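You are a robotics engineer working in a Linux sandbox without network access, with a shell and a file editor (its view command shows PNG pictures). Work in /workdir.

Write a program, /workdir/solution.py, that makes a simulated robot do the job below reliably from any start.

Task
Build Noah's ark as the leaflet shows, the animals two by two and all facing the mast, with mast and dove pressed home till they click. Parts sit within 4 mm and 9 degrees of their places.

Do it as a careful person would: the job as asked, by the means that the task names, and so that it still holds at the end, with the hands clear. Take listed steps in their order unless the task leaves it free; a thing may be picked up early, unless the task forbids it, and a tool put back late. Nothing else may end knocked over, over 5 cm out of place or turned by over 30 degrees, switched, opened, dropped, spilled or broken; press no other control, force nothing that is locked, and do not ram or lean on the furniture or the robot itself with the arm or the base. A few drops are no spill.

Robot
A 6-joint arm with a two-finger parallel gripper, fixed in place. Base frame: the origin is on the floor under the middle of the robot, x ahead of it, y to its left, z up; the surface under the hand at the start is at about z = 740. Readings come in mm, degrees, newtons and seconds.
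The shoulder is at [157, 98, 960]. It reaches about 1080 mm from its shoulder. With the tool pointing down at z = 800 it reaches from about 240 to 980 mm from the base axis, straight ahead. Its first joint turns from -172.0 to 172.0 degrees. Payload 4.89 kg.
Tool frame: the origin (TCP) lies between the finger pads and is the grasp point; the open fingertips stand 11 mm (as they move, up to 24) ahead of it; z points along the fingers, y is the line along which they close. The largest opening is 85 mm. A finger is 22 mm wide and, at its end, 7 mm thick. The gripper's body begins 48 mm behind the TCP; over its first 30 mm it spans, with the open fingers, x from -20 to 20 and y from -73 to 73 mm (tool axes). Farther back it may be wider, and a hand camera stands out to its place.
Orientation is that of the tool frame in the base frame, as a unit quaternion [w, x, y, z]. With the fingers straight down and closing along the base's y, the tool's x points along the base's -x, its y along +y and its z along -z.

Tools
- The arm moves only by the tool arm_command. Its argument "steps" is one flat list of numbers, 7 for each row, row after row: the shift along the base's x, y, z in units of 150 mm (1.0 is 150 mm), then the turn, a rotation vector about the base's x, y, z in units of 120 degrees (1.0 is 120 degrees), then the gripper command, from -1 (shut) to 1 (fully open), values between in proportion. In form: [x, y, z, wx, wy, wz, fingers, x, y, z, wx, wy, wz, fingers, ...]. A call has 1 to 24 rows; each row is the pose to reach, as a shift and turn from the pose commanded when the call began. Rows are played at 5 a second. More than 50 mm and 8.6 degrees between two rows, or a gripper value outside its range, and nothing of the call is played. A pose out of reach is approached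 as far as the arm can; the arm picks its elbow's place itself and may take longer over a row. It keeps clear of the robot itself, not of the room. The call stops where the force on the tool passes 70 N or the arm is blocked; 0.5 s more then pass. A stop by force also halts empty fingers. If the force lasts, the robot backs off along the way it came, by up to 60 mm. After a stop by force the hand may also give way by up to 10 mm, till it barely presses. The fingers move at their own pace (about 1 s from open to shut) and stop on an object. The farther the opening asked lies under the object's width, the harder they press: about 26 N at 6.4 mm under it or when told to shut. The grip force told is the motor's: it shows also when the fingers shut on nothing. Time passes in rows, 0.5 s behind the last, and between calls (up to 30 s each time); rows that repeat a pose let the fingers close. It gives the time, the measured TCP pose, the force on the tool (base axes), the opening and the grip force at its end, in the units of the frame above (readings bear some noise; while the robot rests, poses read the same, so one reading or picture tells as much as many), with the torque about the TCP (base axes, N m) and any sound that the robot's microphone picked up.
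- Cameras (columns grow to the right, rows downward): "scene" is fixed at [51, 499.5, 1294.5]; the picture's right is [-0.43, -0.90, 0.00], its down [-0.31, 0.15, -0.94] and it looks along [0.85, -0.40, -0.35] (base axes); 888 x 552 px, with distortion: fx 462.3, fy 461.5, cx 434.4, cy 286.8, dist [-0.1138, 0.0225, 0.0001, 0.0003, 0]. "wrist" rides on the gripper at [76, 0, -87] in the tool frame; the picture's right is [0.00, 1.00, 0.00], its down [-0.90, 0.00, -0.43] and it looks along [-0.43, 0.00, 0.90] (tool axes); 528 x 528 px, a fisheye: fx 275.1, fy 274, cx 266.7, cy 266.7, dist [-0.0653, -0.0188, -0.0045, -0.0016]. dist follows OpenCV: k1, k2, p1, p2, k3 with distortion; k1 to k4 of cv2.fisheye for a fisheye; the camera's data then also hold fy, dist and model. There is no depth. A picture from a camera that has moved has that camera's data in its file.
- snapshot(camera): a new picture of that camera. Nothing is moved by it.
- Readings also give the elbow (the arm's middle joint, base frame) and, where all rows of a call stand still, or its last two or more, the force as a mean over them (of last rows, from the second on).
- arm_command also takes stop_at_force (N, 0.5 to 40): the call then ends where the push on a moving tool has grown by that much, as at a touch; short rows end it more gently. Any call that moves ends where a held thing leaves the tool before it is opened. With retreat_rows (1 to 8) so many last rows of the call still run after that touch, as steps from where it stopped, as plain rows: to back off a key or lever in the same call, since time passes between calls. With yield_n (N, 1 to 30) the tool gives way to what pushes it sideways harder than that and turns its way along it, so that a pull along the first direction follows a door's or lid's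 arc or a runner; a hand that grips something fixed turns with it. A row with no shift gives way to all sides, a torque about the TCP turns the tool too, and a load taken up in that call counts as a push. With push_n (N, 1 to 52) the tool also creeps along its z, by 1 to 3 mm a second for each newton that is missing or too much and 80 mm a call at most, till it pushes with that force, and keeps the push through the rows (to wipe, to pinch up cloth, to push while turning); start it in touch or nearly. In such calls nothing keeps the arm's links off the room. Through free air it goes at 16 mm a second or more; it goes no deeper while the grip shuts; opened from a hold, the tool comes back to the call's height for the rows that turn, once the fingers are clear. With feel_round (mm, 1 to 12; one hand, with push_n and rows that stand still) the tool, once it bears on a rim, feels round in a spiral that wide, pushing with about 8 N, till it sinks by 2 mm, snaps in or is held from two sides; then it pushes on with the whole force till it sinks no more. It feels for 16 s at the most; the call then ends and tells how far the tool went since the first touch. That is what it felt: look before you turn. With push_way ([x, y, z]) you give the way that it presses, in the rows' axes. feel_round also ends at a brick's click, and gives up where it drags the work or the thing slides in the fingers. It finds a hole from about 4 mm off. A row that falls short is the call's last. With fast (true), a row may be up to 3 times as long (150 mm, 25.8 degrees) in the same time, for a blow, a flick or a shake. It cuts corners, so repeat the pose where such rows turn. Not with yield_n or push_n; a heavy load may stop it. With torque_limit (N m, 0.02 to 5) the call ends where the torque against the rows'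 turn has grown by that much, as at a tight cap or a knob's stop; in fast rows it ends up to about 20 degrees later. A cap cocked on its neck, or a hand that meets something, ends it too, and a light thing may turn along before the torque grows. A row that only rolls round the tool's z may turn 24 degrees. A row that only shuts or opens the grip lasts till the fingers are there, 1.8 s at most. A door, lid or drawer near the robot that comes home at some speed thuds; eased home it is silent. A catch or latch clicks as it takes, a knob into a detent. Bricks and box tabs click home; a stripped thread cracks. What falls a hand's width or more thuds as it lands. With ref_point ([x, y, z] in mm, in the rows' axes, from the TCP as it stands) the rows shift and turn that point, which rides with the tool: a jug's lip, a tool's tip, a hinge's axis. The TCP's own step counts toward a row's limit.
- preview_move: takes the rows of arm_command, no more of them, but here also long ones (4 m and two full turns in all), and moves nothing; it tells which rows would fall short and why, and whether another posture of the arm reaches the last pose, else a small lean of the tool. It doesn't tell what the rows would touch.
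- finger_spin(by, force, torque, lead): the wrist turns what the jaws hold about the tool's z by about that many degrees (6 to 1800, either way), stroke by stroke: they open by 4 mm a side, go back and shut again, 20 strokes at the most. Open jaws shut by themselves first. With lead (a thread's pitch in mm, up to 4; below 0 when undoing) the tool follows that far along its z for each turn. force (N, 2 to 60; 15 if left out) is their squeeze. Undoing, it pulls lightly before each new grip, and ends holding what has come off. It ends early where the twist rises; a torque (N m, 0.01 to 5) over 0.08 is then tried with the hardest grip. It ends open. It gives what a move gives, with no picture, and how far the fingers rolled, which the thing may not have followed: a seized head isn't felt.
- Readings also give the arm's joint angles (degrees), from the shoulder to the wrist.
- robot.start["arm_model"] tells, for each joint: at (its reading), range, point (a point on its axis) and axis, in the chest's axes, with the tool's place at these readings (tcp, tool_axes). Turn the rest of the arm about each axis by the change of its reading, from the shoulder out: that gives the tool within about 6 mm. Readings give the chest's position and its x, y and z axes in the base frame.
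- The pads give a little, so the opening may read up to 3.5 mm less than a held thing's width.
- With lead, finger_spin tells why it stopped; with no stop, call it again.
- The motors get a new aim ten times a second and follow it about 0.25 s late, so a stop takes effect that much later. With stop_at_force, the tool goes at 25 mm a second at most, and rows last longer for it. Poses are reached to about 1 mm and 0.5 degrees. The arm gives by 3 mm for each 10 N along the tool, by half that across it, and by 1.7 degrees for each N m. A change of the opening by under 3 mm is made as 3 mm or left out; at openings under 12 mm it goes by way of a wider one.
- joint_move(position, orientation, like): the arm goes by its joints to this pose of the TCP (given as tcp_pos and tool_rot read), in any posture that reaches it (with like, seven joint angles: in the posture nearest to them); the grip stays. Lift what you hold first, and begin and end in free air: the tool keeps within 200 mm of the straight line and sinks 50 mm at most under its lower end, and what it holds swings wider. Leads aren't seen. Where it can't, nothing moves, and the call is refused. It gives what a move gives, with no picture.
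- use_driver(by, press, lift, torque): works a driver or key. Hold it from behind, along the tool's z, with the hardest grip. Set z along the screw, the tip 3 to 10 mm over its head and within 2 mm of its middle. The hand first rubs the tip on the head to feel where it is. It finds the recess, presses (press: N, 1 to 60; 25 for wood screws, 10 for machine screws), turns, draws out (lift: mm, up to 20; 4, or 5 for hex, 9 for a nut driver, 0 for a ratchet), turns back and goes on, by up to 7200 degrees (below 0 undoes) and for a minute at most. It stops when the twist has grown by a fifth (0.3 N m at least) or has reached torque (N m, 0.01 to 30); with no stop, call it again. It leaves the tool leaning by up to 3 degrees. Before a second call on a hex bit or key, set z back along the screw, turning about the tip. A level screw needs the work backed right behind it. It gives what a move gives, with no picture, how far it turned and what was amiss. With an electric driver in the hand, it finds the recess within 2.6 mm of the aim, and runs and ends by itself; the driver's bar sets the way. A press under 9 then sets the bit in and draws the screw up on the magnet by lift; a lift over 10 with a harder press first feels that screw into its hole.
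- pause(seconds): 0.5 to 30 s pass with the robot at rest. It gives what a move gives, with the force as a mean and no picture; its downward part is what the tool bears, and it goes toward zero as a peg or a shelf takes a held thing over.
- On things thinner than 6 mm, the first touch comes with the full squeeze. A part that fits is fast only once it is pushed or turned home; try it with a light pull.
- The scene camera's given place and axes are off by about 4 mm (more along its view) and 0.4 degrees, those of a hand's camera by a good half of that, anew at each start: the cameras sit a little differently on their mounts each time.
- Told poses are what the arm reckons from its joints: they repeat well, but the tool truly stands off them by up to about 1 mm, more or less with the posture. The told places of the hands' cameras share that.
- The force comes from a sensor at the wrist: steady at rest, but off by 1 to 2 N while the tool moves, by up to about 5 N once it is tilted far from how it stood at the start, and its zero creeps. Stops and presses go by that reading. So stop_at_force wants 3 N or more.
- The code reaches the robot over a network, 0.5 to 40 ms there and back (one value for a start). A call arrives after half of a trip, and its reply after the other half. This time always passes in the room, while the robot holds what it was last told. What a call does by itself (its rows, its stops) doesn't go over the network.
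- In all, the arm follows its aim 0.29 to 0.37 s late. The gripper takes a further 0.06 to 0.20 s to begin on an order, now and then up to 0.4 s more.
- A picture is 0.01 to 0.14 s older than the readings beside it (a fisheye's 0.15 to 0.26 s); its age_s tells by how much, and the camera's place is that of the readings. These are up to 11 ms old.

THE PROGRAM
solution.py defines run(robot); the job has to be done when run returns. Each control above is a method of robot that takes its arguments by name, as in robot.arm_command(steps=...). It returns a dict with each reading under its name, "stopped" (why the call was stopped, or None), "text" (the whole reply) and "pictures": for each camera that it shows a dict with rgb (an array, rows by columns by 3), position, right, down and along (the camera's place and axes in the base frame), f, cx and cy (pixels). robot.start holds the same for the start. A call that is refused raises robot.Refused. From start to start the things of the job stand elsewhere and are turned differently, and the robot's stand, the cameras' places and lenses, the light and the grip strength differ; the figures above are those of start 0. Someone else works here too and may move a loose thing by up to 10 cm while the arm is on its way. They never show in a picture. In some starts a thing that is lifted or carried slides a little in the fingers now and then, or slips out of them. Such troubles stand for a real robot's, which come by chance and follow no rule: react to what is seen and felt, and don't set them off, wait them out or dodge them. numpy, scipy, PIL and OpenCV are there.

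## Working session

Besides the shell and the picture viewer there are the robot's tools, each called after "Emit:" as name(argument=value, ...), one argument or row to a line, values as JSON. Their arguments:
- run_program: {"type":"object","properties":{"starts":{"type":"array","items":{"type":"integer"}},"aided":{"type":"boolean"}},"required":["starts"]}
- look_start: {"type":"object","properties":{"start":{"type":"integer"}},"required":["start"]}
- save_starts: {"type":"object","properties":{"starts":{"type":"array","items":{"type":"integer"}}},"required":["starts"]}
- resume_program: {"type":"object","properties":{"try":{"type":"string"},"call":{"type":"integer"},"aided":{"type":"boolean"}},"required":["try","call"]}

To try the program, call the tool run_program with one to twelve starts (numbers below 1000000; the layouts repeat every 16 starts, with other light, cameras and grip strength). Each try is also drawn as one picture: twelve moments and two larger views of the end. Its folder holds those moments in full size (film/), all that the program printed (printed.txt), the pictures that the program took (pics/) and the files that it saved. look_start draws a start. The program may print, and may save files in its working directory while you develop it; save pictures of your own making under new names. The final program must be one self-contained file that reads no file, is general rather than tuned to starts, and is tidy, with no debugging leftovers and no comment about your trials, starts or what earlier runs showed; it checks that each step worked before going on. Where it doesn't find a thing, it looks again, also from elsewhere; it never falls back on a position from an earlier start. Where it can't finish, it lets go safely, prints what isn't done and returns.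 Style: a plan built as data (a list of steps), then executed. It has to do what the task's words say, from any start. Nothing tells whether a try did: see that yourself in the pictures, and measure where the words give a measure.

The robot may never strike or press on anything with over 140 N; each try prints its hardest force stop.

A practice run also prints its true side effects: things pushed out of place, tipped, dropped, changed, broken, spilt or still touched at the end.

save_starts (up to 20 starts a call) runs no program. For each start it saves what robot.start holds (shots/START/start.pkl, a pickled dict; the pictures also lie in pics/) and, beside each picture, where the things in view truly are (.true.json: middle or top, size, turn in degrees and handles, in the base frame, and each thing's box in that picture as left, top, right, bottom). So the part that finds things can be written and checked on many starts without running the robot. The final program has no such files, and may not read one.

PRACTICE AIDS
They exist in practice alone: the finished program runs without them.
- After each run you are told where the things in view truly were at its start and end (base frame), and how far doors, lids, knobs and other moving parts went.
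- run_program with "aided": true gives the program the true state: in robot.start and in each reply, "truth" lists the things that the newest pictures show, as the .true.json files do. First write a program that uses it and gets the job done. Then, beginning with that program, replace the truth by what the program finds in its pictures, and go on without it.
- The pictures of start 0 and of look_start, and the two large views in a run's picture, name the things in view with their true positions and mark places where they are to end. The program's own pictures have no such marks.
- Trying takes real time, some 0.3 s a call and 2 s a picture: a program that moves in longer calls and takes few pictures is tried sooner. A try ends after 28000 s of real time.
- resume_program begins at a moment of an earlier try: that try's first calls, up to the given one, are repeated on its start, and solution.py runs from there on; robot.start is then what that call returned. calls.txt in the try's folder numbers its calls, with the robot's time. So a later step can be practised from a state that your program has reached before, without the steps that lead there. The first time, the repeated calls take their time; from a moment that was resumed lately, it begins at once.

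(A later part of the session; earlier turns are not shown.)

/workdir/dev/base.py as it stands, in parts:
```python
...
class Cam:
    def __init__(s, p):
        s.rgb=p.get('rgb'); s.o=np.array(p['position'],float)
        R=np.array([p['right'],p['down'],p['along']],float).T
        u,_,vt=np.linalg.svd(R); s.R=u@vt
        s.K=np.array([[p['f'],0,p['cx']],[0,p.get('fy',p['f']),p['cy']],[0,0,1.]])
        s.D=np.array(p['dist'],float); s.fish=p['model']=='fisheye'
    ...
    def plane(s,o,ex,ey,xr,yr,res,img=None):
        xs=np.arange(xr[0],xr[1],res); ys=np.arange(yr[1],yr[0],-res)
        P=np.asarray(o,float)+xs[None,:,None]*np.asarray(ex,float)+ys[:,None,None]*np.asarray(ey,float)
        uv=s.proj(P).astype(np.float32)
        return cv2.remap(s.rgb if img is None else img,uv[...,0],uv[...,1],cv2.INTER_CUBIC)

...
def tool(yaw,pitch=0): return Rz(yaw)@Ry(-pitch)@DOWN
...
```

```bash
cd /workdir; grep -v -E "^(elbow|chest|ft_torque|joints allow)" runs/003_start0/printed.txt | head -90 | cut -c1-200
```

```text
[740, 90, 900] 0 [739.3, 90.6, 899.5] [-3.7, 31.8, 0.0, 85.4, 117.1, 90.0, -3.6]
    [739.4, 90.4, 899.9]
[740, 90, 900] -60 [739.3, 90.5, 900.0] [-3.7, 31.7, 0.0, 85.5, 117.3, 90.1, 56.3]
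    [739.3, 90.5, 900.0]
[740, 90, 900] -120 [740.0, 90.1, 900.1] [-3.7, 31.8, 0.0, 85.3, 117.1, 90.0, 116.4]
    [740.0, 90.1, 900.1]
[740, 90, 900] 60 [739.8, 90.3, 900.2] [-3.7, 31.7, 0.0, 85.5, 117.3, 89.9, -63.7]
    [739.8, 90.3, 900.2]
[740, 90, 900] 120 [739.8, 90.4, 899.6] [-3.7, 31.9, 0.0, 85.3, 117.1, 90.0, -123.8]
    [739.8, 90.4, 899.6]
[740, 230, 850] 90 [739.6, 230.5, 849.6] [8.0, 39.1, 0.0, 81.2, 120.0, 90.2, -81.9]
    [739.5, 230.2, 849.8]
[740, 230, 850] 0 [740.1, 230.0, 850.1] [7.8, 38.9, 0.0, 81.5, 120.5, 89.7, 7.7]
    [740.1, 230.0, 850.0]
[740, -50, 850] 0 [739.8, -50.0, 849.9] [-15.6, 34.7, 0.0, 88.9, 123.6, 89.7, -15.5]
    [739.8, -49.5, 849.8]
[740, -50, 850] -90 [739.7, -49.1, 849.7] [-15.5, 34.7, 0.0, 89.1, 123.9, 89.9, 74.5]
    [739.7, -49.1, 849.7]
[740, 90, 830] 0 [739.6, 90.2, 830.1] [-3.7, 36.6, 0.0, 89.2, 126.0, 90.0, -3.6]
    [739.6, 90.0, 830.1]
[700, 90, 880] 0 [700.1, 89.6, 880.2] [-4.6, 24.2, 0.0, 110.3, 154.6, 88.5, -4.4]
    [700.3, 89.7, 879.9]
[740, 90, 1000] 0 [739.5, 90.6, 999.7] [-3.3, 35.9, 0.0, 60.7, 81.6, 90.9, -3.3]
    [739.8, 90.4, 999.8]
85 85.3
60 60.5
40 40.5
30 29.9
20 20.1
12 11.9
0 0.0
giraffe t: 67.6
tcp_pos: [540.4, 286.4, 785.3]
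tool_rot: [0.0, -0.485, 0.875, 0.001]
wrist_force: [-0.5, -0.2, -0.1]
mean force: [-0.2, -0.1, -0.05]
finger_gap: 13.9
gripper_force: 25.1
joint angles: [16.9, 28.1, 0.0, 113.6, 141.6, 89.9, -41.1]
giraffe_0 [497.1  10.  839.4] [497.2, 10.5, 839.6] [-16.4, 8.5, 0.0, 131.2, 139.6, 90.0, -16.3]
giraffe_1 [467.8  25.5 833.1] [467.6, 25.9, 832.8] [-5.7, 17.7, 0.0, 152.4, 201.6, 106.3, 24.7]
giraffe_2 [465.1  10.  820.6] [466.4, 18.3, 826.4] [-17.2, 31.9, 0.0, 159.8, 234.2, 89.1, 0.6]
giraffe_3 [467.8  -5.5 833.1] [466.2, 17.8, 826.3] [-17.9, 32.1, 0.0, 160.0, 234.7, 88.2, -0.3]
lion t: 113.0
tcp_pos: [645.6, 324.3, 771.7]
tool_rot: [0.228, -0.352, 0.895, -0.154]
wrist_force: [0.0, 1.1, 0.2]
mean force: [-0.28, 1.47, 1.15]
finger_gap: 0.0
gripper_force: 20.8
joint angles: [24.1, 42.1, 0.0, 108.9, 177.6, 108.4, -23.3]
lion_0 [501.4  10.  812.4] [500.4, 33.1, 805.8] [3.1, 21.7, 0.0, 125.9, 140.7, 121.1, 47.1]
lion_1 [474.9  20.6 810.2] [473.3, 43.7, 803.9] [10.0, 23.8, 0.0, 132.3, 151.0, 132.4, 99.0]
lion_2 [474.8  10.  800.1] [473.7, 33.3, 793.6] [5.3, 46.9, 0.0, 148.3, 237.6, 125.0, 48.2]
lion_3 [ 4.749e+02 -6.000e-01  8.102e+02] [473.6, 23.1, 804.1] [-15.9, 39.1, 0.0, 157.8, 239.5, 89.6, 1.1]
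elephant t: 164.1
tcp_pos: [519.3, 127.0, 771.6]
tool_rot: [-0.065, 0.72, 0.638, -0.265]
wrist_force: [0.0, -1.7, -1.5]
mean force: [0.21, -2.08, -0.48]
finger_gap: 0.0
gripper_force: 21.1
joint angles: [5.1, 33.3, 0.0, 104.0, 107.7, 101.6, 105.0]
elephant_0 [501.4  10.  812.4] [499.8, 32.8, 806.2] [3.0, 21.6, 0.0, 126.0, 140.8, 121.0, 47.0]
elephant_1 [474.9  20.6 810.2] [473.9, 43.9, 803.8] [10.0, 23.8, 0.0, 132.2, 151.0, 132.3, 99.0]
elephant_2 [474.8  10.  800.1] [473.6, 33.0, 794.1] [5.2, 47.1, 0.0, 148.4, 238.3, 125.0, 47.8]
elephant_3 [ 4.749e+02 -6.000e-01  8.102e+02] [473.8, 23.2, 804.1] [-15.6, 38.9, 0.0, 157.7, 239.1, 90.0, 1.4]
STOP t: 212.6
tcp_pos: [580.7, -59.6, 791.0]
tool_rot: [0.089, 0.213, 0.93, -0.286]
wrist_force: [1.5, -1.2, -2.4]
mean force: [-11.79, 1.03, 54.05]
finger_gap: 0.0
gripper_force: 21.1
joint angles: [-6.3, 30.8, 0.0, 121.7, 159.9, 124.2, 17.2]
stops so far: 1, the hardest at 70 N
stopped in row 1: the force on the tool passed its limit at 70 N (the readings are from after the stop); the commanded pose is now the measured one
sheep t: 212.6
tcp_pos: [580.7, -59.6, 791.0]
tool_rot: [0.089, 0.213, 0.93, -0.286]
wrist_force: [1.5, -1.2, -2.4]
mean force: [-11.79, 1.03, 54.05]
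finger_gap: 0.0
gripper_force: 21.1
joint angles: [-6.3, 30.8, 0.0, 121.7, 159.9, 124.2, 17.2]
stops so far: 1, the hardest at 70 N
stopped in row 1: the force on the tool passed its limit at 70 N (the readings are from after the stop); the commanded pose is now the measured one
sheep_0 [501.4  10.  808.4] [500.0, 10.4, 810.1] [-16.8, 12.9, 0.0, 132.5, 145.6, 89.3, -16.3]
sheep_1 [474.9  20.6 806.2] [474.1, 21.2, 808.9] [-7.0, 25.1, 0.0, 152.1, 209.5, 105.0, 23.9]
sheep_2 [474.8  10.  796.1] [474.5, 14.5, 802.4] [-20.6, 43.4, 0.0, 158.8, 246.2, 83.9, -3.7]
```

```bash
cd /workdir; mkdir -p src; cat > src/00_head.py <<'EOF'
"""Builds the toy ark of the leaflet.

Every part has a small 3D model. The wrist camera is calibrated on the hull, the parts are found by colour and
outline, and their poses are fitted to the edges in the pictures: on the table, in the fingers and on the deck.
PLAN lists the leaflet's steps; Builder carries them out and checks each one. Units: mm, degrees, newtons.
"""
from dataclasses import dataclass, field
from functools import lru_cache

import cv2
import numpy as np
from scipy.spatial.transform import Rotation

TABLE_Z = 740.0
DECK = 46.0


EOF
cat > src/10_geom.py <<'EOF'
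# ---------------------------------------------------------------- poses and cameras

def shift(x=0.0, y=0.0, z=0.0):
    pose = np.eye(4)
    pose[:3, 3] = x, y, z
    return pose


def turn(x=0.0, y=0.0, z=0.0):
    """The pose turned by a rotation vector."""
    pose = np.eye(4)
    pose[:3, :3] = cv2.Rodrigues(np.radians([x, y, z]))[0]
    return pose


def nudge(six):
    return shift(*six[:3]) @ turn(*six[3:])


def inverse(pose):
    out = np.eye(4)
    out[:3, :3] = pose[:3, :3].T
    out[:3, 3] = -pose[:3, 3] @ pose[:3, :3]
    return out


def apply(pose, points):
    return np.asarray(points, float) @ pose[:3, :3].T + pose[:3, 3]


def unit(vectors):
    return vectors / (np.linalg.norm(vectors, axis=-1, keepdims=True) + 1e-12)


def yaw_of(pose):
    return float(np.degrees(np.arctan2(pose[1, 0], pose[0, 0])))


def tilt_of(pose):
    return float(np.degrees(np.arccos(np.clip(pose[2, 2], -1, 1))))


def turn_between(a, b):
    return Rotation.from_matrix(b[:3, :3] @ a[:3, :3].T).as_rotvec(degrees=True)


def apart(a, b):
    """Distance and angle between two poses."""
    return float(np.linalg.norm(a[:3, 3] - b[:3, 3])), float(np.linalg.norm(turn_between(a, b)))


def wrap(angle):
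    return (angle + 180.0) % 360.0 - 180.0


class Lens:
    """Projection between a camera's own axes and its pixels."""

    def __init__(self, picture):
        self.focal = np.array([picture["f"], picture.get("fy", picture["f"])], float)
        self.centre = np.array([picture["cx"], picture["cy"]], float)
        self.dist = np.array(picture.get("dist", np.zeros(5)), float)
        self.fisheye = picture.get("model") == "fisheye"

    def project(self, points):
        flat, depth, k = points[..., :2], points[..., 2], self.dist
        radius = np.linalg.norm(flat, axis=-1) + 1e-9
        angle = np.arctan2(radius, depth)
        if self.fisheye:
            s = angle ** 2
            reach = angle * (1 + s * (k[0] + s * (k[1] + s * (k[2] + s * k[3]))))
        else:
            s = np.tan(angle) ** 2
            reach = np.tan(angle) * (1 + s * (k[0] + s * (k[1] + s * k[4])))
        reach = np.where(angle > 1.2, 3.0, reach)
        return flat * (reach / radius)[..., None] * self.focal + self.centre


# ---------------------------------------------------------------- shapes

def circle(x, y, radius, count=20):
    angles = np.arange(count) * 2 * np.pi / count
    return np.c_[x + radius * np.cos(angles), y + radius * np.sin(angles)]


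def rectangle(x, y, width, height):
    return np.array([[-1, -1], [1, -1], [1, 1], [-1, 1]]) * [width / 2, height / 2] + [x, y]


def mirrored(half):
    return list(half) + [(-x, z) for x, z in reversed(half) if x]


def lifted(outline, axis, level):
    return np.insert(np.array(outline, float), axis, level, axis=1)


def area_vector(face):
    return np.cross(face, np.roll(face, -1, 0)).sum(0) / 2


def prism(outline, axis, low, high):
    """The faces of an outline drawn out along an axis, each wound counter-clockwise from outside."""
    bottom, top = lifted(outline, axis, low), lifted(outline, axis, high)
    if area_vector(top)[axis] < 0:
        bottom, top = bottom[::-1], top[::-1]
    sides = [np.array([bottom[i - 1], bottom[i], top[i], top[i - 1]]) for i in range(len(top))]
    return [top, bottom[::-1]] + sides


def slab(outline, thickness):
    return prism(outline, 1, -thickness / 2, thickness / 2)


def lathe(profile, x=0.0, count=20):
    """The faces of a (radius, height) profile, listed from below, turned about an upright axis."""
    rings = [lifted(circle(x, 0, radius, count), 2, z) for radius, z in profile]
    sides = [np.array([a[i - 1], a[i], b[i], b[i - 1]]) for a, b in zip(rings, rings[1:]) for i in range(count)]
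    return [rings[-1], rings[0][::-1]] + sides


def mark(outline, axis, level, facing=1):
    """An outline painted on, or cut into, a face."""
    loop = lifted(outline, axis, level)
    return loop if area_vector(loop)[axis] * facing > 0 else loop[::-1]


def side_marks(outlines, thickness):
    return [mark(outline, 1, side * thickness / 2, side) for outline in outlines for side in (-1, 1)]


def triangulate(face):
    normal, left, triangles = area_vector(face), list(face), []
    while len(left) > 3:
        for i in range(len(left)):
            ear = np.array([left[i - 2], left[i - 1], left[i]])
            inward = np.cross(normal, np.roll(ear, -1, 0) - ear)
            inside = (((np.array(left)[:, None] - ear) * inward).sum(2) > 1e-6).all(1)
            if area_vector(ear) @ normal > 0 and not inside.any():
                break
        triangles.append(ear)
        del left[i - 1]
    return triangles + [np.array(left)]


class Shape:
    """A solid as triangles, with the edges that a picture may show and points that cover its skin."""

    def __init__(self, faces, marks=(), spacing=3.0):
        self.faces, self.marks = faces, list(marks)
        self.triangles = np.array([t for face in faces for t in triangulate(face)])
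        corners = np.concatenate(faces)
        self.low, self.high = corners.min(0), corners.max(0)
        self.middle = (self.low + self.high) / 2
        self.radius = float(np.linalg.norm(corners - self.middle, axis=1).max())
        self.corners = np.unique(corners.round(3), axis=0)
        self.skin = self._cover(spacing)
        self._find_edges(spacing * 0.6)

    def _cover(self, spacing):
        points = []
        for a, b, c in self.triangles:
            steps = int(max(map(np.linalg.norm, (b - a, c - a, c - b))) / spacing * 1.5) + 1
            u, v = np.nonzero(np.add.outer(np.arange(steps + 1), np.arange(steps + 1)) <= steps)
            points.append(a + (np.outer(u, b - a) + np.outer(v, c - a)) / steps)
        points = np.concatenate([self.corners] + points)
        return points[np.unique((points / spacing).round(), axis=0, return_index=True)[1]]

    def _find_edges(self, spacing):
        edges = {}
        for face in self.faces + self.marks:
            normal = unit(area_vector(face))
            for a, b in zip(face, np.roll(face, -1, 0)):
                edges.setdefault(frozenset((tuple(a.round(3)), tuple(b.round(3)))), [a, b]).append(normal)
        rows = []
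        for a, b, *normals in edges.values():
            count = int(np.linalg.norm(b - a) / spacing + 0.6)
            for i in range(count):
                rows.append([a + (b - a) * (i + 0.5) / count, unit(b - a), normals[0], normals[-1],
                             np.full(3, len(normals))])
        self.edge_at, self.edge_way, self.edge_left, self.edge_right, uses = np.array(rows).transpose(1, 0, 2)
        self.edge_marked = uses[:, 0] == 1
        self.edge_sharp = (self.edge_left * self.edge_right).sum(1) < 0.65

    def edges_from(self, eye):
        """Edge points that face an eye: places, directions with the solid on their left, and which are outline."""
        sight = unit(eye - self.edge_at)
        left, right = (sight * self.edge_left).sum(1), (sight * self.edge_right).sum(1)
        outline = left * right < 0
        keep = outline | ((np.minimum(left, right) > 0.25) & (self.edge_sharp | self.edge_marked))
        way = self.edge_way * np.where(left > 0, 1, -1)[:, None]
        return self.edge_at[keep], way[keep], outline[keep]

    def hides(self, eye, points, slack=0.6):
        """Which points lie behind the solid as seen from an eye, all in the shape's own axes."""
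        lengths = np.linalg.norm(points - eye, axis=1)
        rays = (points - eye) / lengths[:, None]
        hidden = np.linalg.norm(np.cross(rays, self.middle - eye), axis=1) < self.radius
        if hidden.any():
            a, b, c = (self.triangles - eye).transpose(1, 0, 2)
            sides = np.array([np.cross(a, b), np.cross(b, c), np.cross(c, a)])
            volume = (sides[0] * c).sum(1)
            parts = rays[hidden] @ sides[:, volume < 0].transpose(0, 2, 1)
            nearer = volume[volume < 0] > parts.sum(0) * (lengths[hidden, None] - slack)
            hidden[hidden] = ((parts < 0).all(0) & nearer).any(1)
        return hidden


EOF
cat > dev/t1.py <<'EOF'
import sys; sys.path.insert(0,'dev')
from base import *
d='runs/003_start0/'
P=lambda n: pickle.load(open(d+n+'.pkl','rb'))
z=[(255*(P(n)['rgb'][::-1,::-1,::-1]/255.)**0.6).astype(np.uint8) for n in ('gap_85','gap_40','gap_12','giraffe_pre','giraffe_held','giraffe_2')]
cv2.imwrite('v/a.jpg',np.vstack([np.hstack(z[:3]),np.hstack(z[3:])]))
z=[]
for i,ax in ((8,0),(11,0),(5,1),(7,1)):
    s=pickle.load(open(f'shots/{i}/start.pkl','rb')); c=Cam(s['pictures']['scene'])
    im=c.plane(s['tcp_pos'],[-1,0,0] if ax==0 else [0,1,0],[0,0,1],(-120,120),(-30,270),0.6)[:,:,::-1]
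    im=(255*(im/255.)**0.6).astype(np.uint8)
    for x in range(-100,101,50): cv2.line(im,(int((x+120)/.6),0),(int((x+120)/.6),500),(0,255,0))
    for y in range(0,251,50): cv2.line(im,(0,int((270-y)/.6)),(400,int((270-y)/.6)),(0,255,0))
    z.append(im)
cv2.imwrite('v/b.jpg',np.hstack(z))
EOF
python3 dev/t1.py
```

```text
(no output)
```

View /workdir/v/a.jpg

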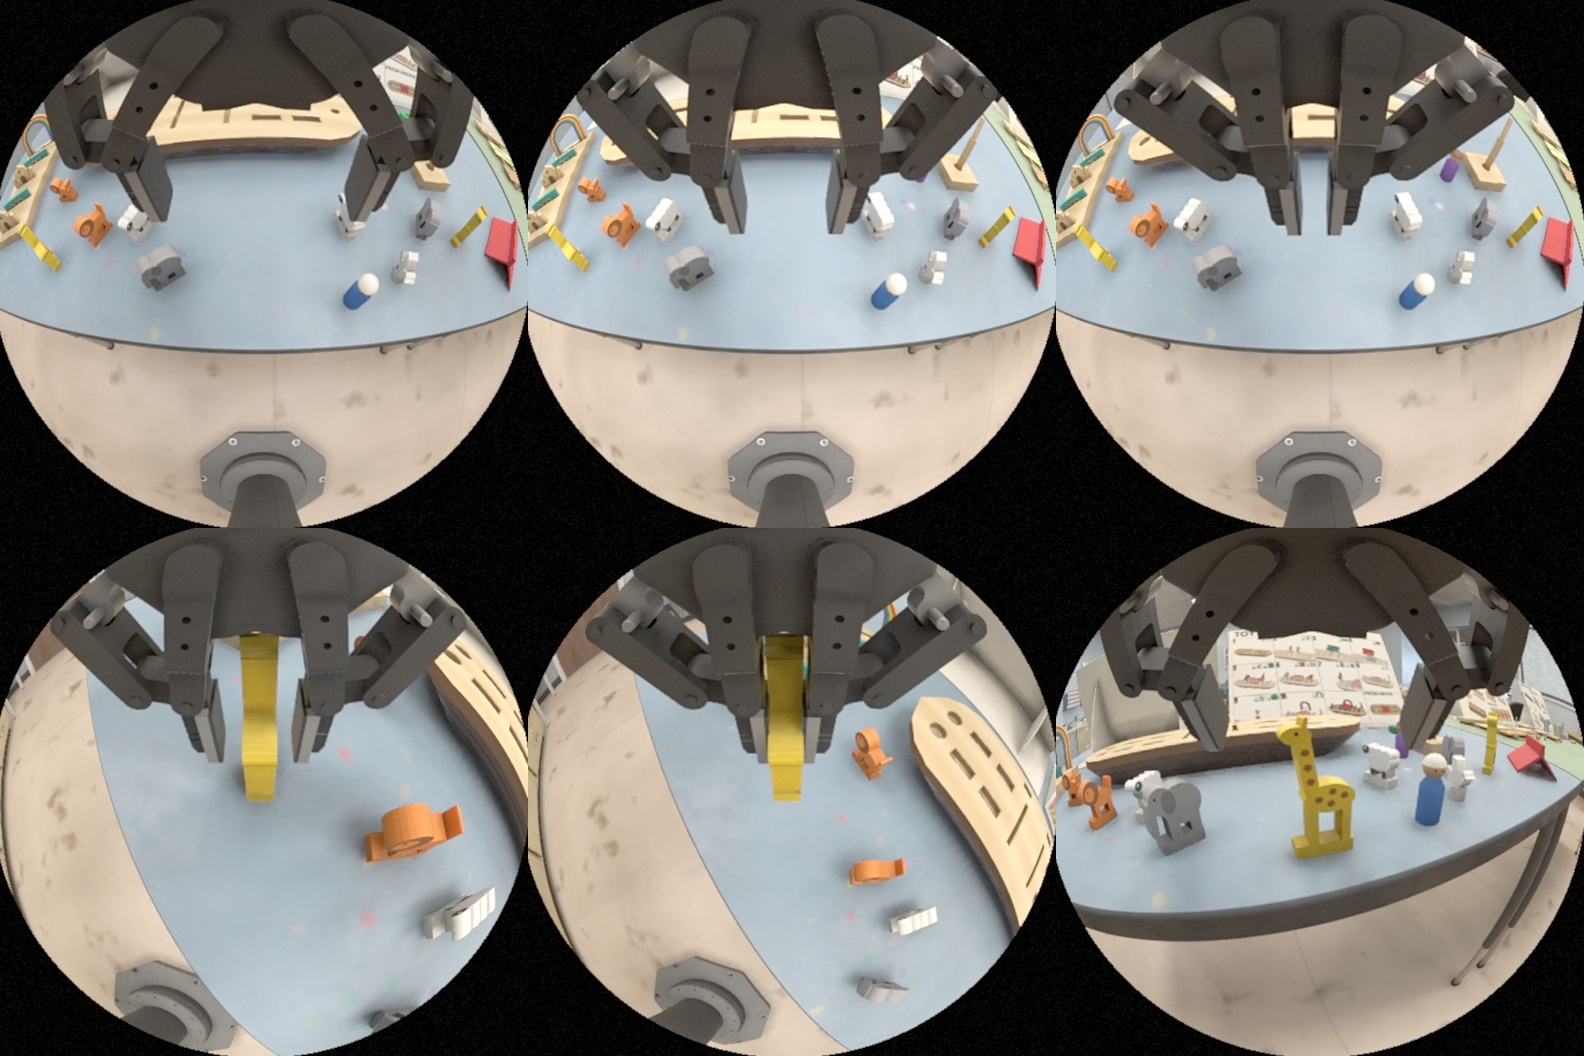

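View /workdir/v/b.jpg

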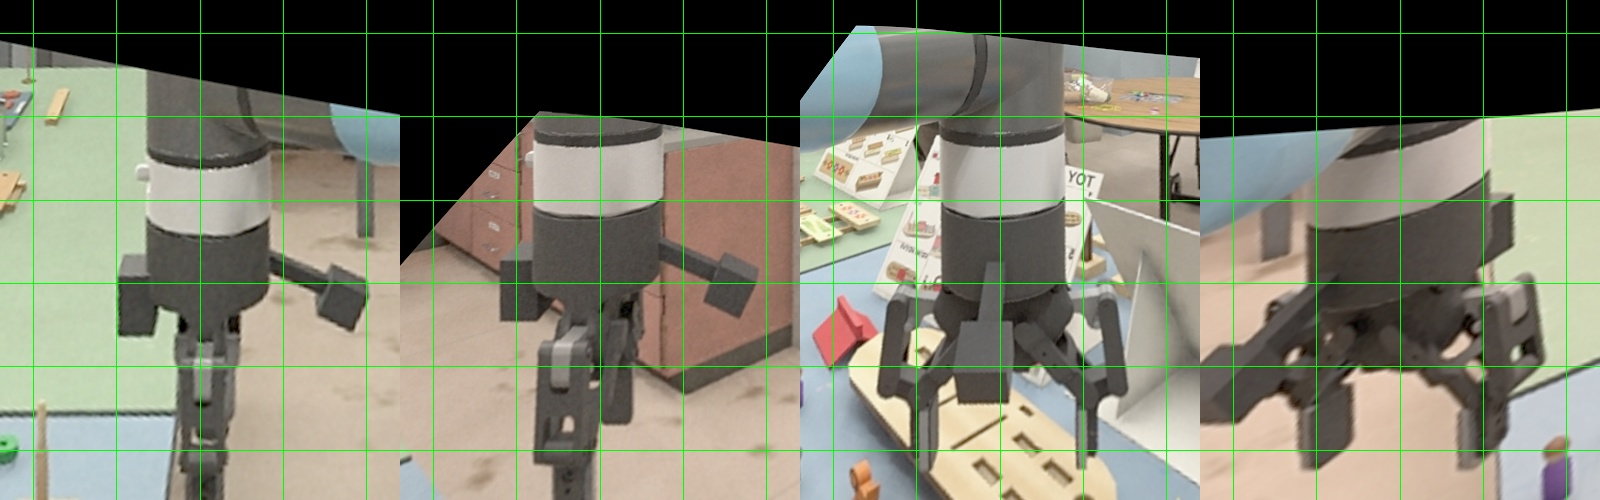

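```bash
cd /workdir; cat > dev/t2.py <<'EOF'
import pickle,sys,time
exec(open('src/00_head.py').read()+open('src/10_geom.py').read())
np.set_printoptions(precision=2,suppress=True,linewidth=150)
q=[(232,0),(215.3,39.6),(192,61.5),(165,72)]
half=q+[(-x,y) for x,y in q[::-1]]; outl=half+[(x,-y) for x,y in half[::-1] if y]
holes=[rectangle(x,0,8,77.5) for x in(-36,36)]+[rectangle(x,y,38,16.3) for x in(-141,-88,88,141) for y in(-27,27)]+[circle(-186,y,11.25) for y in(-21,21)]+[circle(186,0,6.5)]+[rectangle(x,60,23.5,10) for x in(-45.5,45.5)]
t=time.time(); H=Shape(prism(outl,2,40,46),[mark(h,2,46) for h in holes],5); print(time.time()-t,len(H.edge_at),len(H.skin))
class View:
    def __init__(s,p):
        s.lens=Lens(p); s.told=np.eye(4); s.told[:3,:3]=Rotation.from_matrix(np.array([p['right'],p['down'],p['along']]).T).as_matrix(); s.told[:3,3]=p['position']
        s.img=cv2.GaussianBlur(p['rgb'].astype(np.float32),(0,0),0.6)
        s.tool=np.eye(4); s.tool[:3,:3]=Rotation.from_quat(p['rot'],scalar_first=True).as_matrix(); s.tool[:3,3]=p['tcp']
def match(v,cam,S,pose,reach):
    rel=inverse(cam)@pose; eye=inverse(rel)[:3,3]
    at,way,out=S.edges_from(eye); k=at[:,2]>45.9; at,way=at[k],way[k]
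    uv=v.lens.project(apply(rel,at)); t=unit(v.lens.project(apply(rel,at+way*.1))-uv); n=np.c_[-t[:,1],t[:,0]]
    k=(np.linalg.norm(uv-264,axis=1)<240)&((uv[:,1]<295)|((abs(uv[:,0]-268)<75)&(uv[:,1]<405))); at,uv,t,n=at[k],uv[k],t[k],n[k]
    s=np.arange(-reach-1,reach+1.01,.5)
    pr=0
    for o in(-.8,0,.8):
        m=(uv[:,None]+n[:,None]*s[:,None]+t[:,None]*o).astype(np.float32); pr=pr+cv2.remap(v.img,m[...,0],m[...,1],cv2.INTER_CUBIC)/3
    g=np.linalg.norm(pr[:,2:]-pr[:,:-2],axis=2); s=s[2:-2]
    pk=(g[:,1:-1]>=g[:,2:])&(g[:,1:-1]>g[:,:-2]); sc=pk*g[:,1:-1]*np.exp(-(s/reach)**2)
    j=sc.argmax(1); i=np.arange(len(j)); a,b,c=g[i,j],g[i,j+1],g[i,j+2]
    d=s[j]+.25*(a-c)/(a-2*b+c-1e-9); k=sc[i,j]>6
    return at[k],(uv+n*d[:,None])[k],n[k]
def solve(f,x,sig,scale):
    for _ in range(4):
        r=f(x); J=np.array([(f(x+e*1e-3)-r)/1e-3 for e in np.eye(len(x))]).T; w=1/(1+(r/scale)**2)
        x=x-np.linalg.solve(J.T@(J*w[:,None])+np.diag(1/sig**2),J.T@(w*r)+x/sig**2)
    return x,f(x)
V=[View(pickle.load(open(f'runs/003_start0/cal_{i}.pkl','rb'))) for i in range(12)]
CMD=(([740,90,900],0,0),([740,90,900],-60,0),([740,90,900],-120,0),([740,90,900],60,0),([740,90,900],120,0),([740,230,850],90,0),([740,230,850],0,0),([740,-50,850],0,0),([740,-50,850],-90,0),([740,90,830],0,0),([700,90,880],0,20),([740,90,1000],0,-15))
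for v,(p,y,pi) in zip(V,CMD): v.cmd=shift(*p)@turn(z=y)@turn(y=180-pi)
M=inverse(V[0].tool)@V[0].told
P0=shift(752,91,740)@turn(z=-89)
for mode in ('cmd','tool','told'):
    for v in V: v.c=v.told if mode=='told' else getattr(v,mode)@M
    x=np.zeros(12)
    for reach in (8,5,3,2,2):
        m=[match(v,v.c@nudge(x[:6]),H,P0@nudge(x[6:]),reach) for v in V]
        f=lambda x: np.concatenate([((v.lens.project(apply(inverse(v.c@nudge(x[:6]))@P0@nudge(x[6:]),a))-u)*n).sum(1) for v,(a,u,n) in zip(V,m)])
        x,r=solve(f,x,np.full(12,10.),reach/5)
    mo=inverse(V[0].tool)@V[0].c@nudge(x[:6])
    print(mode,x,np.median(abs(r))*1.48,len(r),mo[:3,3])
P=P0@nudge(x[6:]); A=[]
for v,(a,u,n) in zip(V,m):
    c=v.c@nudge(x[:6]); piv=shift(*v.tool[:2,3],786)
    g=lambda y,a=a: ((v.lens.project(apply(inverse(piv@nudge(y)@inverse(piv)@c)@P,a))-u)*n).sum(1)
    y,r=solve(g,np.zeros(6),np.full(6,10.),.4); print(y,np.median(abs(r))*1.48)
    J=np.array([(g(y,a+e*.01)-r)/.01 for e in np.eye(3)[:2]]).T; A.append(np.c_[a[:,:2],J,r])
A=np.concatenate(A); A=A[abs(A[:,4])<1.2]
for h in holes:
    c=h.mean(0); s=np.ptp(h,axis=0); k=(abs(A[:,:2]-c)<s/2+.1).all(1); B=A[k]
    d=np.linalg.lstsq(np.c_[B[:,2:4],B[:,2:4]*(B[:,:2]-c)/s],-B[:,4],rcond=None)[0]; print(c+d[:2],s+d[2:])
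for a,b in zip(np.array(outl),np.roll(outl,-1,0)):
    t=unit(b-a); n=np.array([t[1],-t[0]]); k=abs((A[:,:2]-a)@n)<.01; B=A[k]; u=(B[:,:2]-a)@t/np.linalg.norm(b-a); j=B[:,2:4]@n
    print(a,np.linalg.lstsq(np.c_[j*(1-u),j*u],-B[:,4],rcond=None)[0],end='; ')
pickle.dump(x,open('dev/cal0.pkl','wb'))
EOF
python3 dev/t2.py
```

```text
0.24939680099487305 1272 4978
cmd [-0.61 -1.31 -3.57 -0.31 -0.12 -0.04  0.85  0.61 -0.72  0.27 -0.01  0.21] 0.5810645380697018 6931 [ 76.96  -1.41 -89.56]
tool [-1.   -0.43 -4.41 -0.17  0.   -0.07  0.47  0.34  0.26  0.22  0.03  0.24] 0.5118323418998876 6927 [ 77.31  -1.26 -90.44]
told [-1.19 -0.46 -3.39 -0.21 -0.   -0.05  0.47  0.96 -0.64  0.28  0.05  0.2 ] 0.5144459408282394 6927 [ 76.9   -1.44 -89.51]
[ 0.12  0.15  0.09 -0.08  0.09 -0.06] 0.40012896078147203
[-0.18  0.02  0.49  0.01  0.53  0.01] 0.38327640786001466
[-0.37 -0.12  0.2   0.08 -1.   -0.  ] 0.371225726200448
[ 0.09 -0.05  0.28 -0.04  0.63  0.03] 0.28454484332831353
[-0.36 -0.31 -0.12  0.04 -1.09  0.02] 0.32425545114854953
[ 0.04 -0.03 -0.21 -0.21 -0.03  0.01] 0.3053195030465682
[-0.11  0.01  0.02 -0.17  0.13 -0.13] 0.4623997451443651
[-0.13  0.5   0.26 -0.13  0.25 -0.12] 0.7072500450512884
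[ 0.05 -0.01 -0.23  0.14 -0.09  0.02] 0.4645541102133047
[-0.04  0.12  0.15 -0.01  0.18 -0.05] 0.6575883624820776
[ 0.08  0.15 -0.06 -0.03 -0.26 -0.06] 0.4781179314324717
[ 0.23  0.31 -0.41 -0.07 -0.24 -0.04] 0.3337454312797197
[-35.92  -0.08] [ 7.41 76.9 ]
[35.97 -0.13] [ 7.68 76.83]
[-140.66  -26.86] [37.49 15.94]
[-140.54   26.66] [37.6  16.12]
[-87.84 -26.94] [37.73 16.26]
[-87.7   26.77] [37.78 16.11]
[ 87.8  -26.91] [37.81 15.85]
[87.92 26.76] [37.86 16.11]
[140.56 -26.94] [37.74 15.71]
[140.74  26.76] [37.74 15.8 ]
[-186.33  -20.95] [22.29 22.59]
[-186.08   20.68] [22.49 22.28]
[186.25  -0.02] [12.87 12.74]
[-45.4   59.77] [22.82 10.02]
[45.42 59.63] [22.88  9.62]
[232.   0.] [0.12 0.01]; [215.3  39.6] [-0.02  0.21]; [192.   61.5] [0.39 0.08]; [165.  72.] [0.13 0.1 ]; [-165.   72.] [0.07 0.54]; [-192.    61.5] [0.41 0.35]; [-215.3   39.6] [0.24 0.23]; [-232.    0.] [-0.08  0.04]; [-215.3  -39.6] [0.04 0.36]; [-192.   -61.5] [0.43 0.09]; [-165.  -72.] [-0.05  0.07]; [165. -72.] [0.01 0.44]; [192.  -61.5] [0.29 0.03]; [215.3 -39.6] [-0.14  0.02]; 
```

```bash
cd /workdir; cat >> dev/t2.py <<'EOF'
ims=[]
for i in (7,9):
    v=V[i]; a,u,n=m[i]; p=v.lens.project(apply(inverse(v.c@nudge(x[:6]))@P,a)); r=((u-p)*n).sum(1)
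    im=cv2.resize(pickle.load(open(f'runs/003_start0/cal_{i}.pkl','rb'))['rgb'][:,:,::-1],None,fx=3,fy=3,interpolation=cv2.INTER_NEAREST)
    for pp,nn,rr in zip(p,n,r): cv2.line(im,tuple(((pp+.5)*3).astype(int)),tuple(((pp+.5+nn*rr*10)*3).astype(int)),(0,0,255))
    ims.append(im[600:1200])
cv2.imwrite('v/a.jpg',np.vstack(ims))
EOF
python3 dev/t2.py >/dev/null
```

```text
(no output)
```

View /workdir/v/a.jpg

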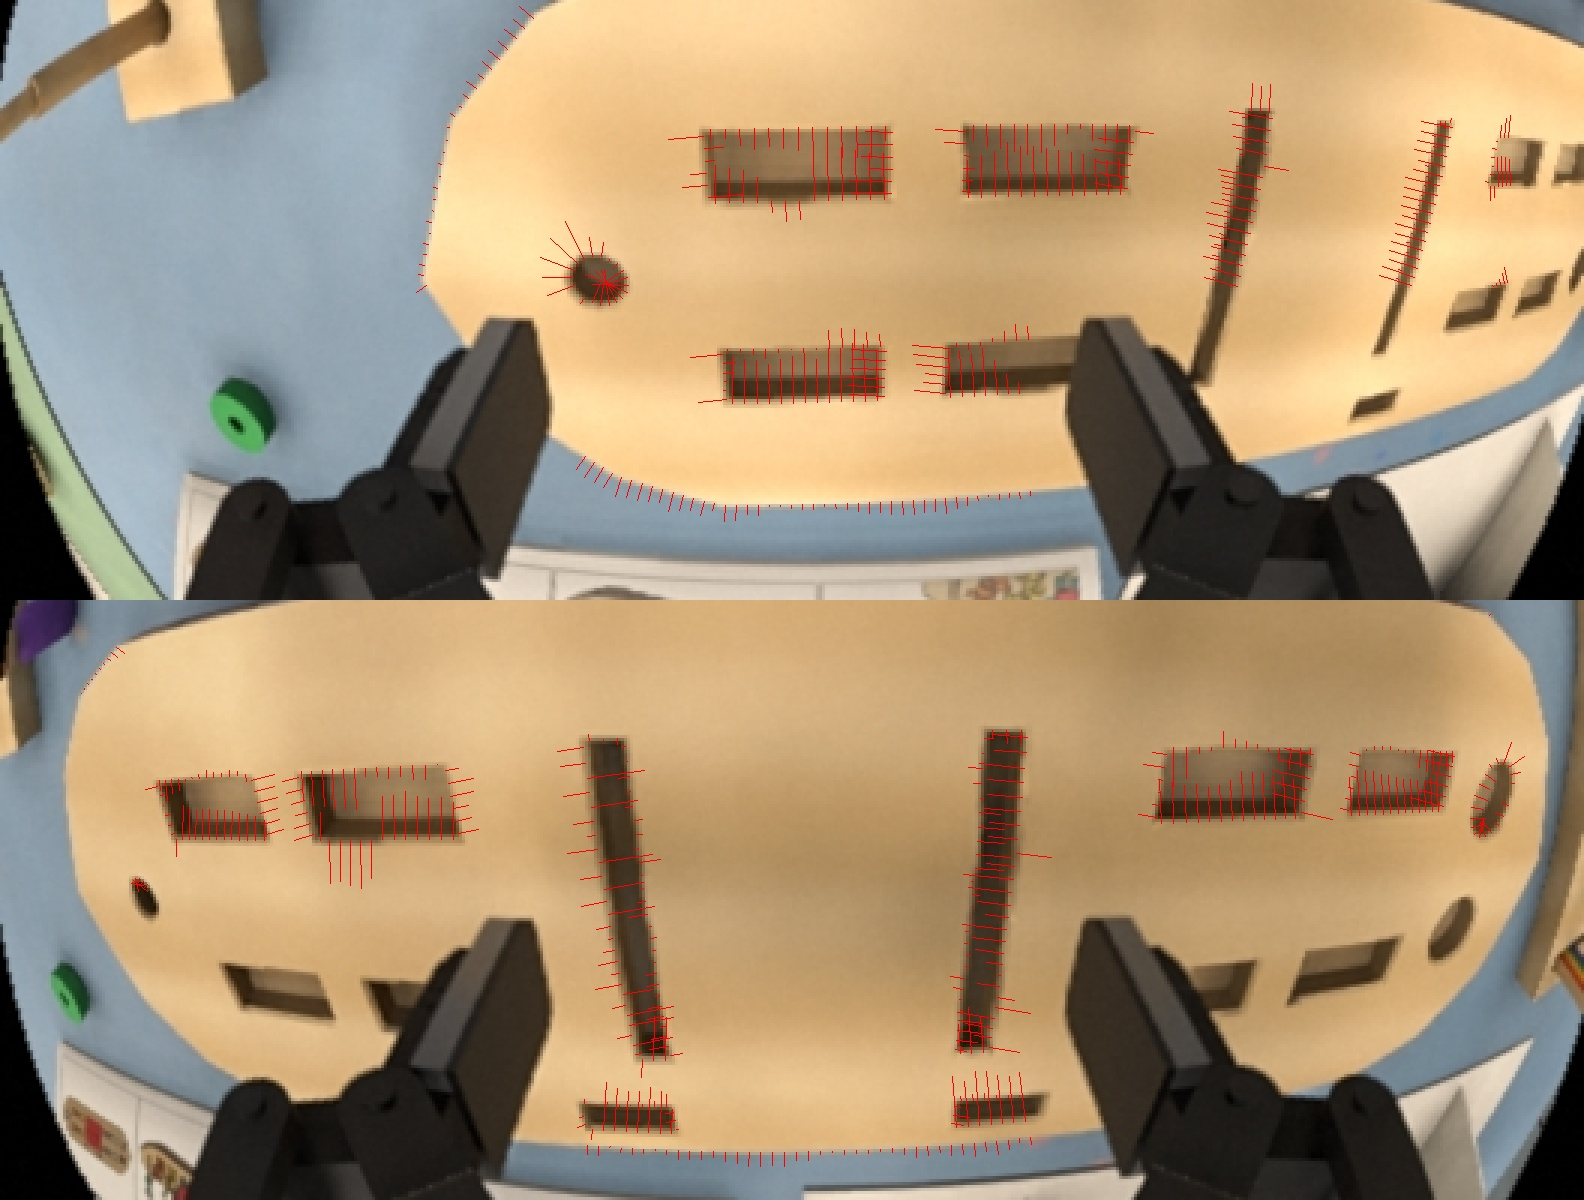

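```bash
cd /workdir; python3 - <<'EOF'
src=open('dev/t2.py').read().split("for mode in")[0]
src=src.replace("(215.3,39.6),(192,61.5)","(215.3,39.6),(192,61.9)").replace("-141,-88,88,141","-141,-88,88,141")
exec(src)
def isout(a): return np.array([abs(cv2.pointPolygonTest(np.float32(outl),(float(p[0]),float(p[1])),True))<.1 for p in a])
for mode,intr in (('cmd',0),('tool',0),('told',1),('told',0)):
    for v in V: v.c=v.told if mode=='told' else getattr(v,mode)@M
    x=np.zeros(20)
    def res(v,a,u,n,o,x,extra=np.eye(4)):
        p=v.lens.project(apply(inverse(extra@v.c@nudge(x[:6]))@P0@nudge(x[6:12]),a)); d=(p-266.7)/200
        p=p+x[16:18]+d*(x[18]+x[19]*(d*d).sum(1,keepdims=True))+np.outer(~o,x[12:14])
        return ((p-u)*n).sum(1)+np.where(o,x[14],x[15])
    for reach in (8,5,3,2.5,2.5):
        m=[match(v,v.c@nudge(x[:6]),H,P0@nudge(x[6:12]),reach) for v in V]; m=[(*k,isout(k[0])) for k in m]
        f=lambda x: np.concatenate([res(v,*k,x)*np.where(k[3],1,.35) for v,k in zip(V,m)])
        x,r=solve(f,x,np.r_[np.full(16,10.),np.full(4,10 if intr else 1e-4)],reach/5)
    o=np.concatenate([k[3] for k in m])
    mo=inverse(V[0].tool)@V[0].c@nudge(x[:6])
    print(mode,x,np.median(abs(r[o]))*1.48,np.median(abs(r[~o]))*1.48/.35,mo[:3,3])
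    Y=[]
    for v,k in zip(V,m):
        y,r=solve(lambda y:res(v,*k,x,shift(*y))*np.where(k[3],1,.35),np.zeros(3),np.full(3,10.),.5); Y.append(y)
    print(np.array(Y).T)
A=[]
for v,(a,u,n,o) in zip(V,m):
    r=res(v,a,u,n,o,x); J=np.array([(res(v,a+e*.01,u,n,o,x)-r)/.01 for e in np.eye(3)[:2]]).T; A.append(np.c_[a[:,:2],J,r])
A=np.concatenate(A); A=A[abs(A[:,4])<1.8]
for h in holes:
    c=h.mean(0); s=np.ptp(h,axis=0); k=(abs(A[:,:2]-c)<s/2+.1).all(1); B=A[k]
    d=np.linalg.lstsq(np.c_[B[:,2:4],B[:,2:4]*(B[:,:2]-c)/s],-B[:,4],rcond=None)[0]; print(c+d[:2],s+d[2:],end='; ')
for a,b in zip(np.array(outl),np.roll(outl,-1,0)):
    t=unit(b-a); n=np.array([t[1],-t[0]]); k=abs((A[:,:2]-a)@n)<.01; B=A[k]; u=(B[:,:2]-a)@t/np.linalg.norm(b-a); j=B[:,2:4]@n
    print(a,np.linalg.lstsq(np.c_[j*(1-u),j*u],-B[:,4],rcond=None)[0],end='; ')
pickle.dump(x,open('dev/cal0.pkl','wb'))
EOF
```

```text
0.14795851707458496 1272 4978
cmd [-0.42 -1.66 -4.02 -0.34 -0.16 -0.07  0.85  0.59 -0.94  0.09 -0.02  0.19 -0.06 -0.5   0.42 -0.24  0.    0.    0.   -0.  ] 0.2923167494449326 0.6246773246716982 [ 77.47  -1.23 -89.82]
[[-0.   -0.33  0.19  0.14 -0.08 -0.3   0.7  -0.03 -0.08 -0.03  0.24  0.02]
 [-0.12  0.05 -0.12  0.09 -0.06 -0.29 -0.03  0.52  0.72 -0.31 -0.48  0.49]
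 [ 0.02  0.41  0.29  0.47 -0.19 -0.28 -0.42  0.12 -0.13  0.1  -0.31  0.04]]
tool [-1.03 -0.67 -4.86 -0.19 -0.   -0.07  0.36  0.33  0.14  0.07  0.02  0.22 -0.17 -0.51  0.33 -0.27  0.   -0.   -0.    0.  ] 0.20005731915255337 0.6135584976284469 [ 77.72  -1.29 -90.75]
[[ 0.14 -0.06  0.13  0.11 -0.08 -0.02 -0.03  0.08 -0.13 -0.08 -0.02 -0.14]
 [-0.26 -0.11  0.16  0.2  -0.2   0.06 -0.39  0.3  -0.16  0.03  0.32  0.  ]
 [ 0.07  0.13  0.04  0.08  0.06 -0.07  0.02  0.09 -0.24 -0.21 -0.1   0.17]]
told [-1.19 -0.94 -4.24 -0.26  0.1  -0.03  0.44  0.96 -1.1   0.14  0.05  0.18 -0.16 -0.44  0.41 -0.26  0.52 -0.03  0.61 -0.26] 0.16733033185715804 0.5583655565874379 [ 77.7   -1.44 -90.08]
[[ 0.16 -0.23  0.   -0.   -0.05  0.06  0.01  0.05  0.06  0.2  -0.02  0.12]
 [-0.07  0.06  0.   -0.11 -0.3  -0.18 -0.04  0.28  0.24  0.01 -0.05  0.21]
 [ 0.12  0.23  0.29 -0.18 -0.01 -0.05 -0.07 -0.16 -0.01 -0.26  0.12  0.47]]
told [-1.19 -0.68 -3.94 -0.22 -0.02 -0.04  0.44  0.96 -0.88  0.14  0.05  0.18 -0.16 -0.43  0.46 -0.26  0.    0.    0.   -0.  ] 0.1661186754536806 0.5625066242221899 [ 77.33  -1.44 -89.92]
[[ 0.19 -0.22  0.01 -0.02 -0.05  0.07 -0.08  0.03  0.06  0.07 -0.    0.19]
 [-0.08  0.05 -0.   -0.11 -0.31 -0.18 -0.05  0.25  0.29 -0.05 -0.05  0.23]
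 [ 0.06  0.2   0.31 -0.18 -0.03 -0.01  0.01 -0.16  0.03 -0.14  0.13  0.18]]
[-36.02  -0.08] [ 7.73 77.4 ]; [36.04 -0.04] [ 7.81 77.4 ]; [-140.87  -26.88] [37.99 16.34]; [-140.84   26.84] [38.21 16.65]; [-88.03 -26.96] [38.08 16.49]; [-87.88  26.81] [38.3  16.42]; [ 87.95 -26.93] [38.23 16.08]; [88.07 26.9 ] [38.35 16.44]; [140.8  -26.96] [37.99 16.08]; [141.02  26.89] [38.26 16.04]; [-186.82  -21.01] [22.85 23.25]; [-186.72   20.85] [23.41 22.94]; [186.77   0.11] [13.48 13.21]; [-45.51  59.83] [23.2 10. ]; [45.54 59.89] [23.18  9.83]; [232.   0.] [ 0.07 -0.12]; [215.3  39.6] [-0.03  0.3 ]; [192.   61.9] [0.26 0.11]; [165.  72.] [ 0.03 -0.08]; [-165.   72.] [-0.06  0.27]; [-192.    61.9] [0.26 0.19]; [-215.3   39.6] [0.04 0.09]; [-232.    0.] [0.03 0.06]; [-215.3  -39.6] [0.16 0.17]; [-192.   -61.9] [0.11 0.09]; [-165.  -72.] [-0.11  0.02]; [165. -72.] [0.03 0.09]; [192.  -61.9] [0.2  0.17]; [215.3 -39.6] [0.07 0.18]; 
```

```bash
cd /workdir; python3 - <<'EOF'
src=open('dev/t2.py').read().split("for mode in")[0]
exec(src)
import glob
F=sorted(glob.glob('runs/003_start0/*.pkl'))+sorted(glob.glob('runs/002_start0/*.pkl'))
V=[View(pickle.load(open(f,'rb'))) for f in F]
A=np.concatenate([np.c_[v.tool[:3,:3],np.eye(3)] for v in V]); b=np.concatenate([v.told[:3,3]-v.tool[:3,3] for v in V])
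x=np.linalg.lstsq(A,b,rcond=None)[0]; r=(b-A@x).reshape(-1,3); print(x,r.std(0))
E=np.array([Rotation.from_matrix(v.tool[:3,:3].T@v.told[:3,:3]).as_euler('zyx',degrees=True) for v in V]); print(E.mean(0),E.std(0))
for f,v,rr in zip(F,V,r):
    if 'gap' in f or 'cal' in f: print(f[16:],v.tool[:3,3],(v.told[:3,3]-v.tool[:3,:3]@x[:3]),rr)
EOF
```

```text
0.22062087059020996 1272 4978
[ 75.67  -0.03 -87.03   0.62  -0.09  -0.49] [0.18 0.16 0.17]
[ 90.02 -25.43  -0.04] [0.06 0.05 0.06]
cal_0.pkl [739.4  90.4 899.9] [740.04  90.18 899.52] [ 0.02 -0.13  0.1 ]
cal_1.pkl [739.3  90.5 900. ] [740.51  90.2  899.8 ] [ 0.59 -0.21  0.28]
cal_10.pkl [700.3  89.7 879.9] [700.6   89.94 879.26] [-0.31  0.33 -0.16]
cal_11.pkl [739.8  90.4 999.8] [740.36  90.13 999.6 ] [-0.06 -0.18  0.28]
cal_2.pkl [740.   90.1 900.1] [740.68  90.02 899.52] [ 0.06  0.01 -0.09]
cal_3.pkl [739.8  90.3 900.2] [740.45  89.96 900.  ] [ 0.03 -0.25  0.28]
cal_4.pkl [739.8  90.4 899.6] [740.48  90.45 899.27] [0.06 0.14 0.16]
cal_5.pkl [739.5 230.2 849.8] [740.09 230.04 849.26] [-0.03 -0.07 -0.05]
cal_6.pkl [740.1 230.  850. ] [740.96 229.91 849.57] [ 0.24 -0.01  0.06]
cal_7.pkl [739.8 -49.5 849.8] [740.47 -49.65 849.47] [ 0.05 -0.06  0.15]
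cal_8.pkl [739.7 -49.1 849.7] [740.38 -49.52 848.95] [ 0.06 -0.33 -0.26]
cal_9.pkl [739.6  90.  830.1] [740.31  90.1  829.67] [0.09 0.19 0.06]
gap_0.pkl [500.2  10.3 899.5] [500.69  10.38 899.12] [-0.13  0.17  0.1 ]
gap_12.pkl [500.2  10.3 899.5] [500.69  10.38 899.12] [-0.13  0.17  0.1 ]
gap_20.pkl [500.2  10.3 899.5] [500.69  10.38 899.12] [-0.13  0.17  0.1 ]
gap_30.pkl [500.2  10.3 899.5] [500.69  10.38 899.12] [-0.13  0.17  0.1 ]
gap_40.pkl [500.2  10.3 899.5] [500.69  10.28 899.12] [-0.13  0.07  0.1 ]
gap_60.pkl [500.2  10.3 899.5] [500.69  10.38 899.12] [-0.13  0.17  0.1 ]
gap_85.pkl [500.2  10.3 899.5] [500.69  10.38 899.12] [-0.13  0.17  0.1 ]
```

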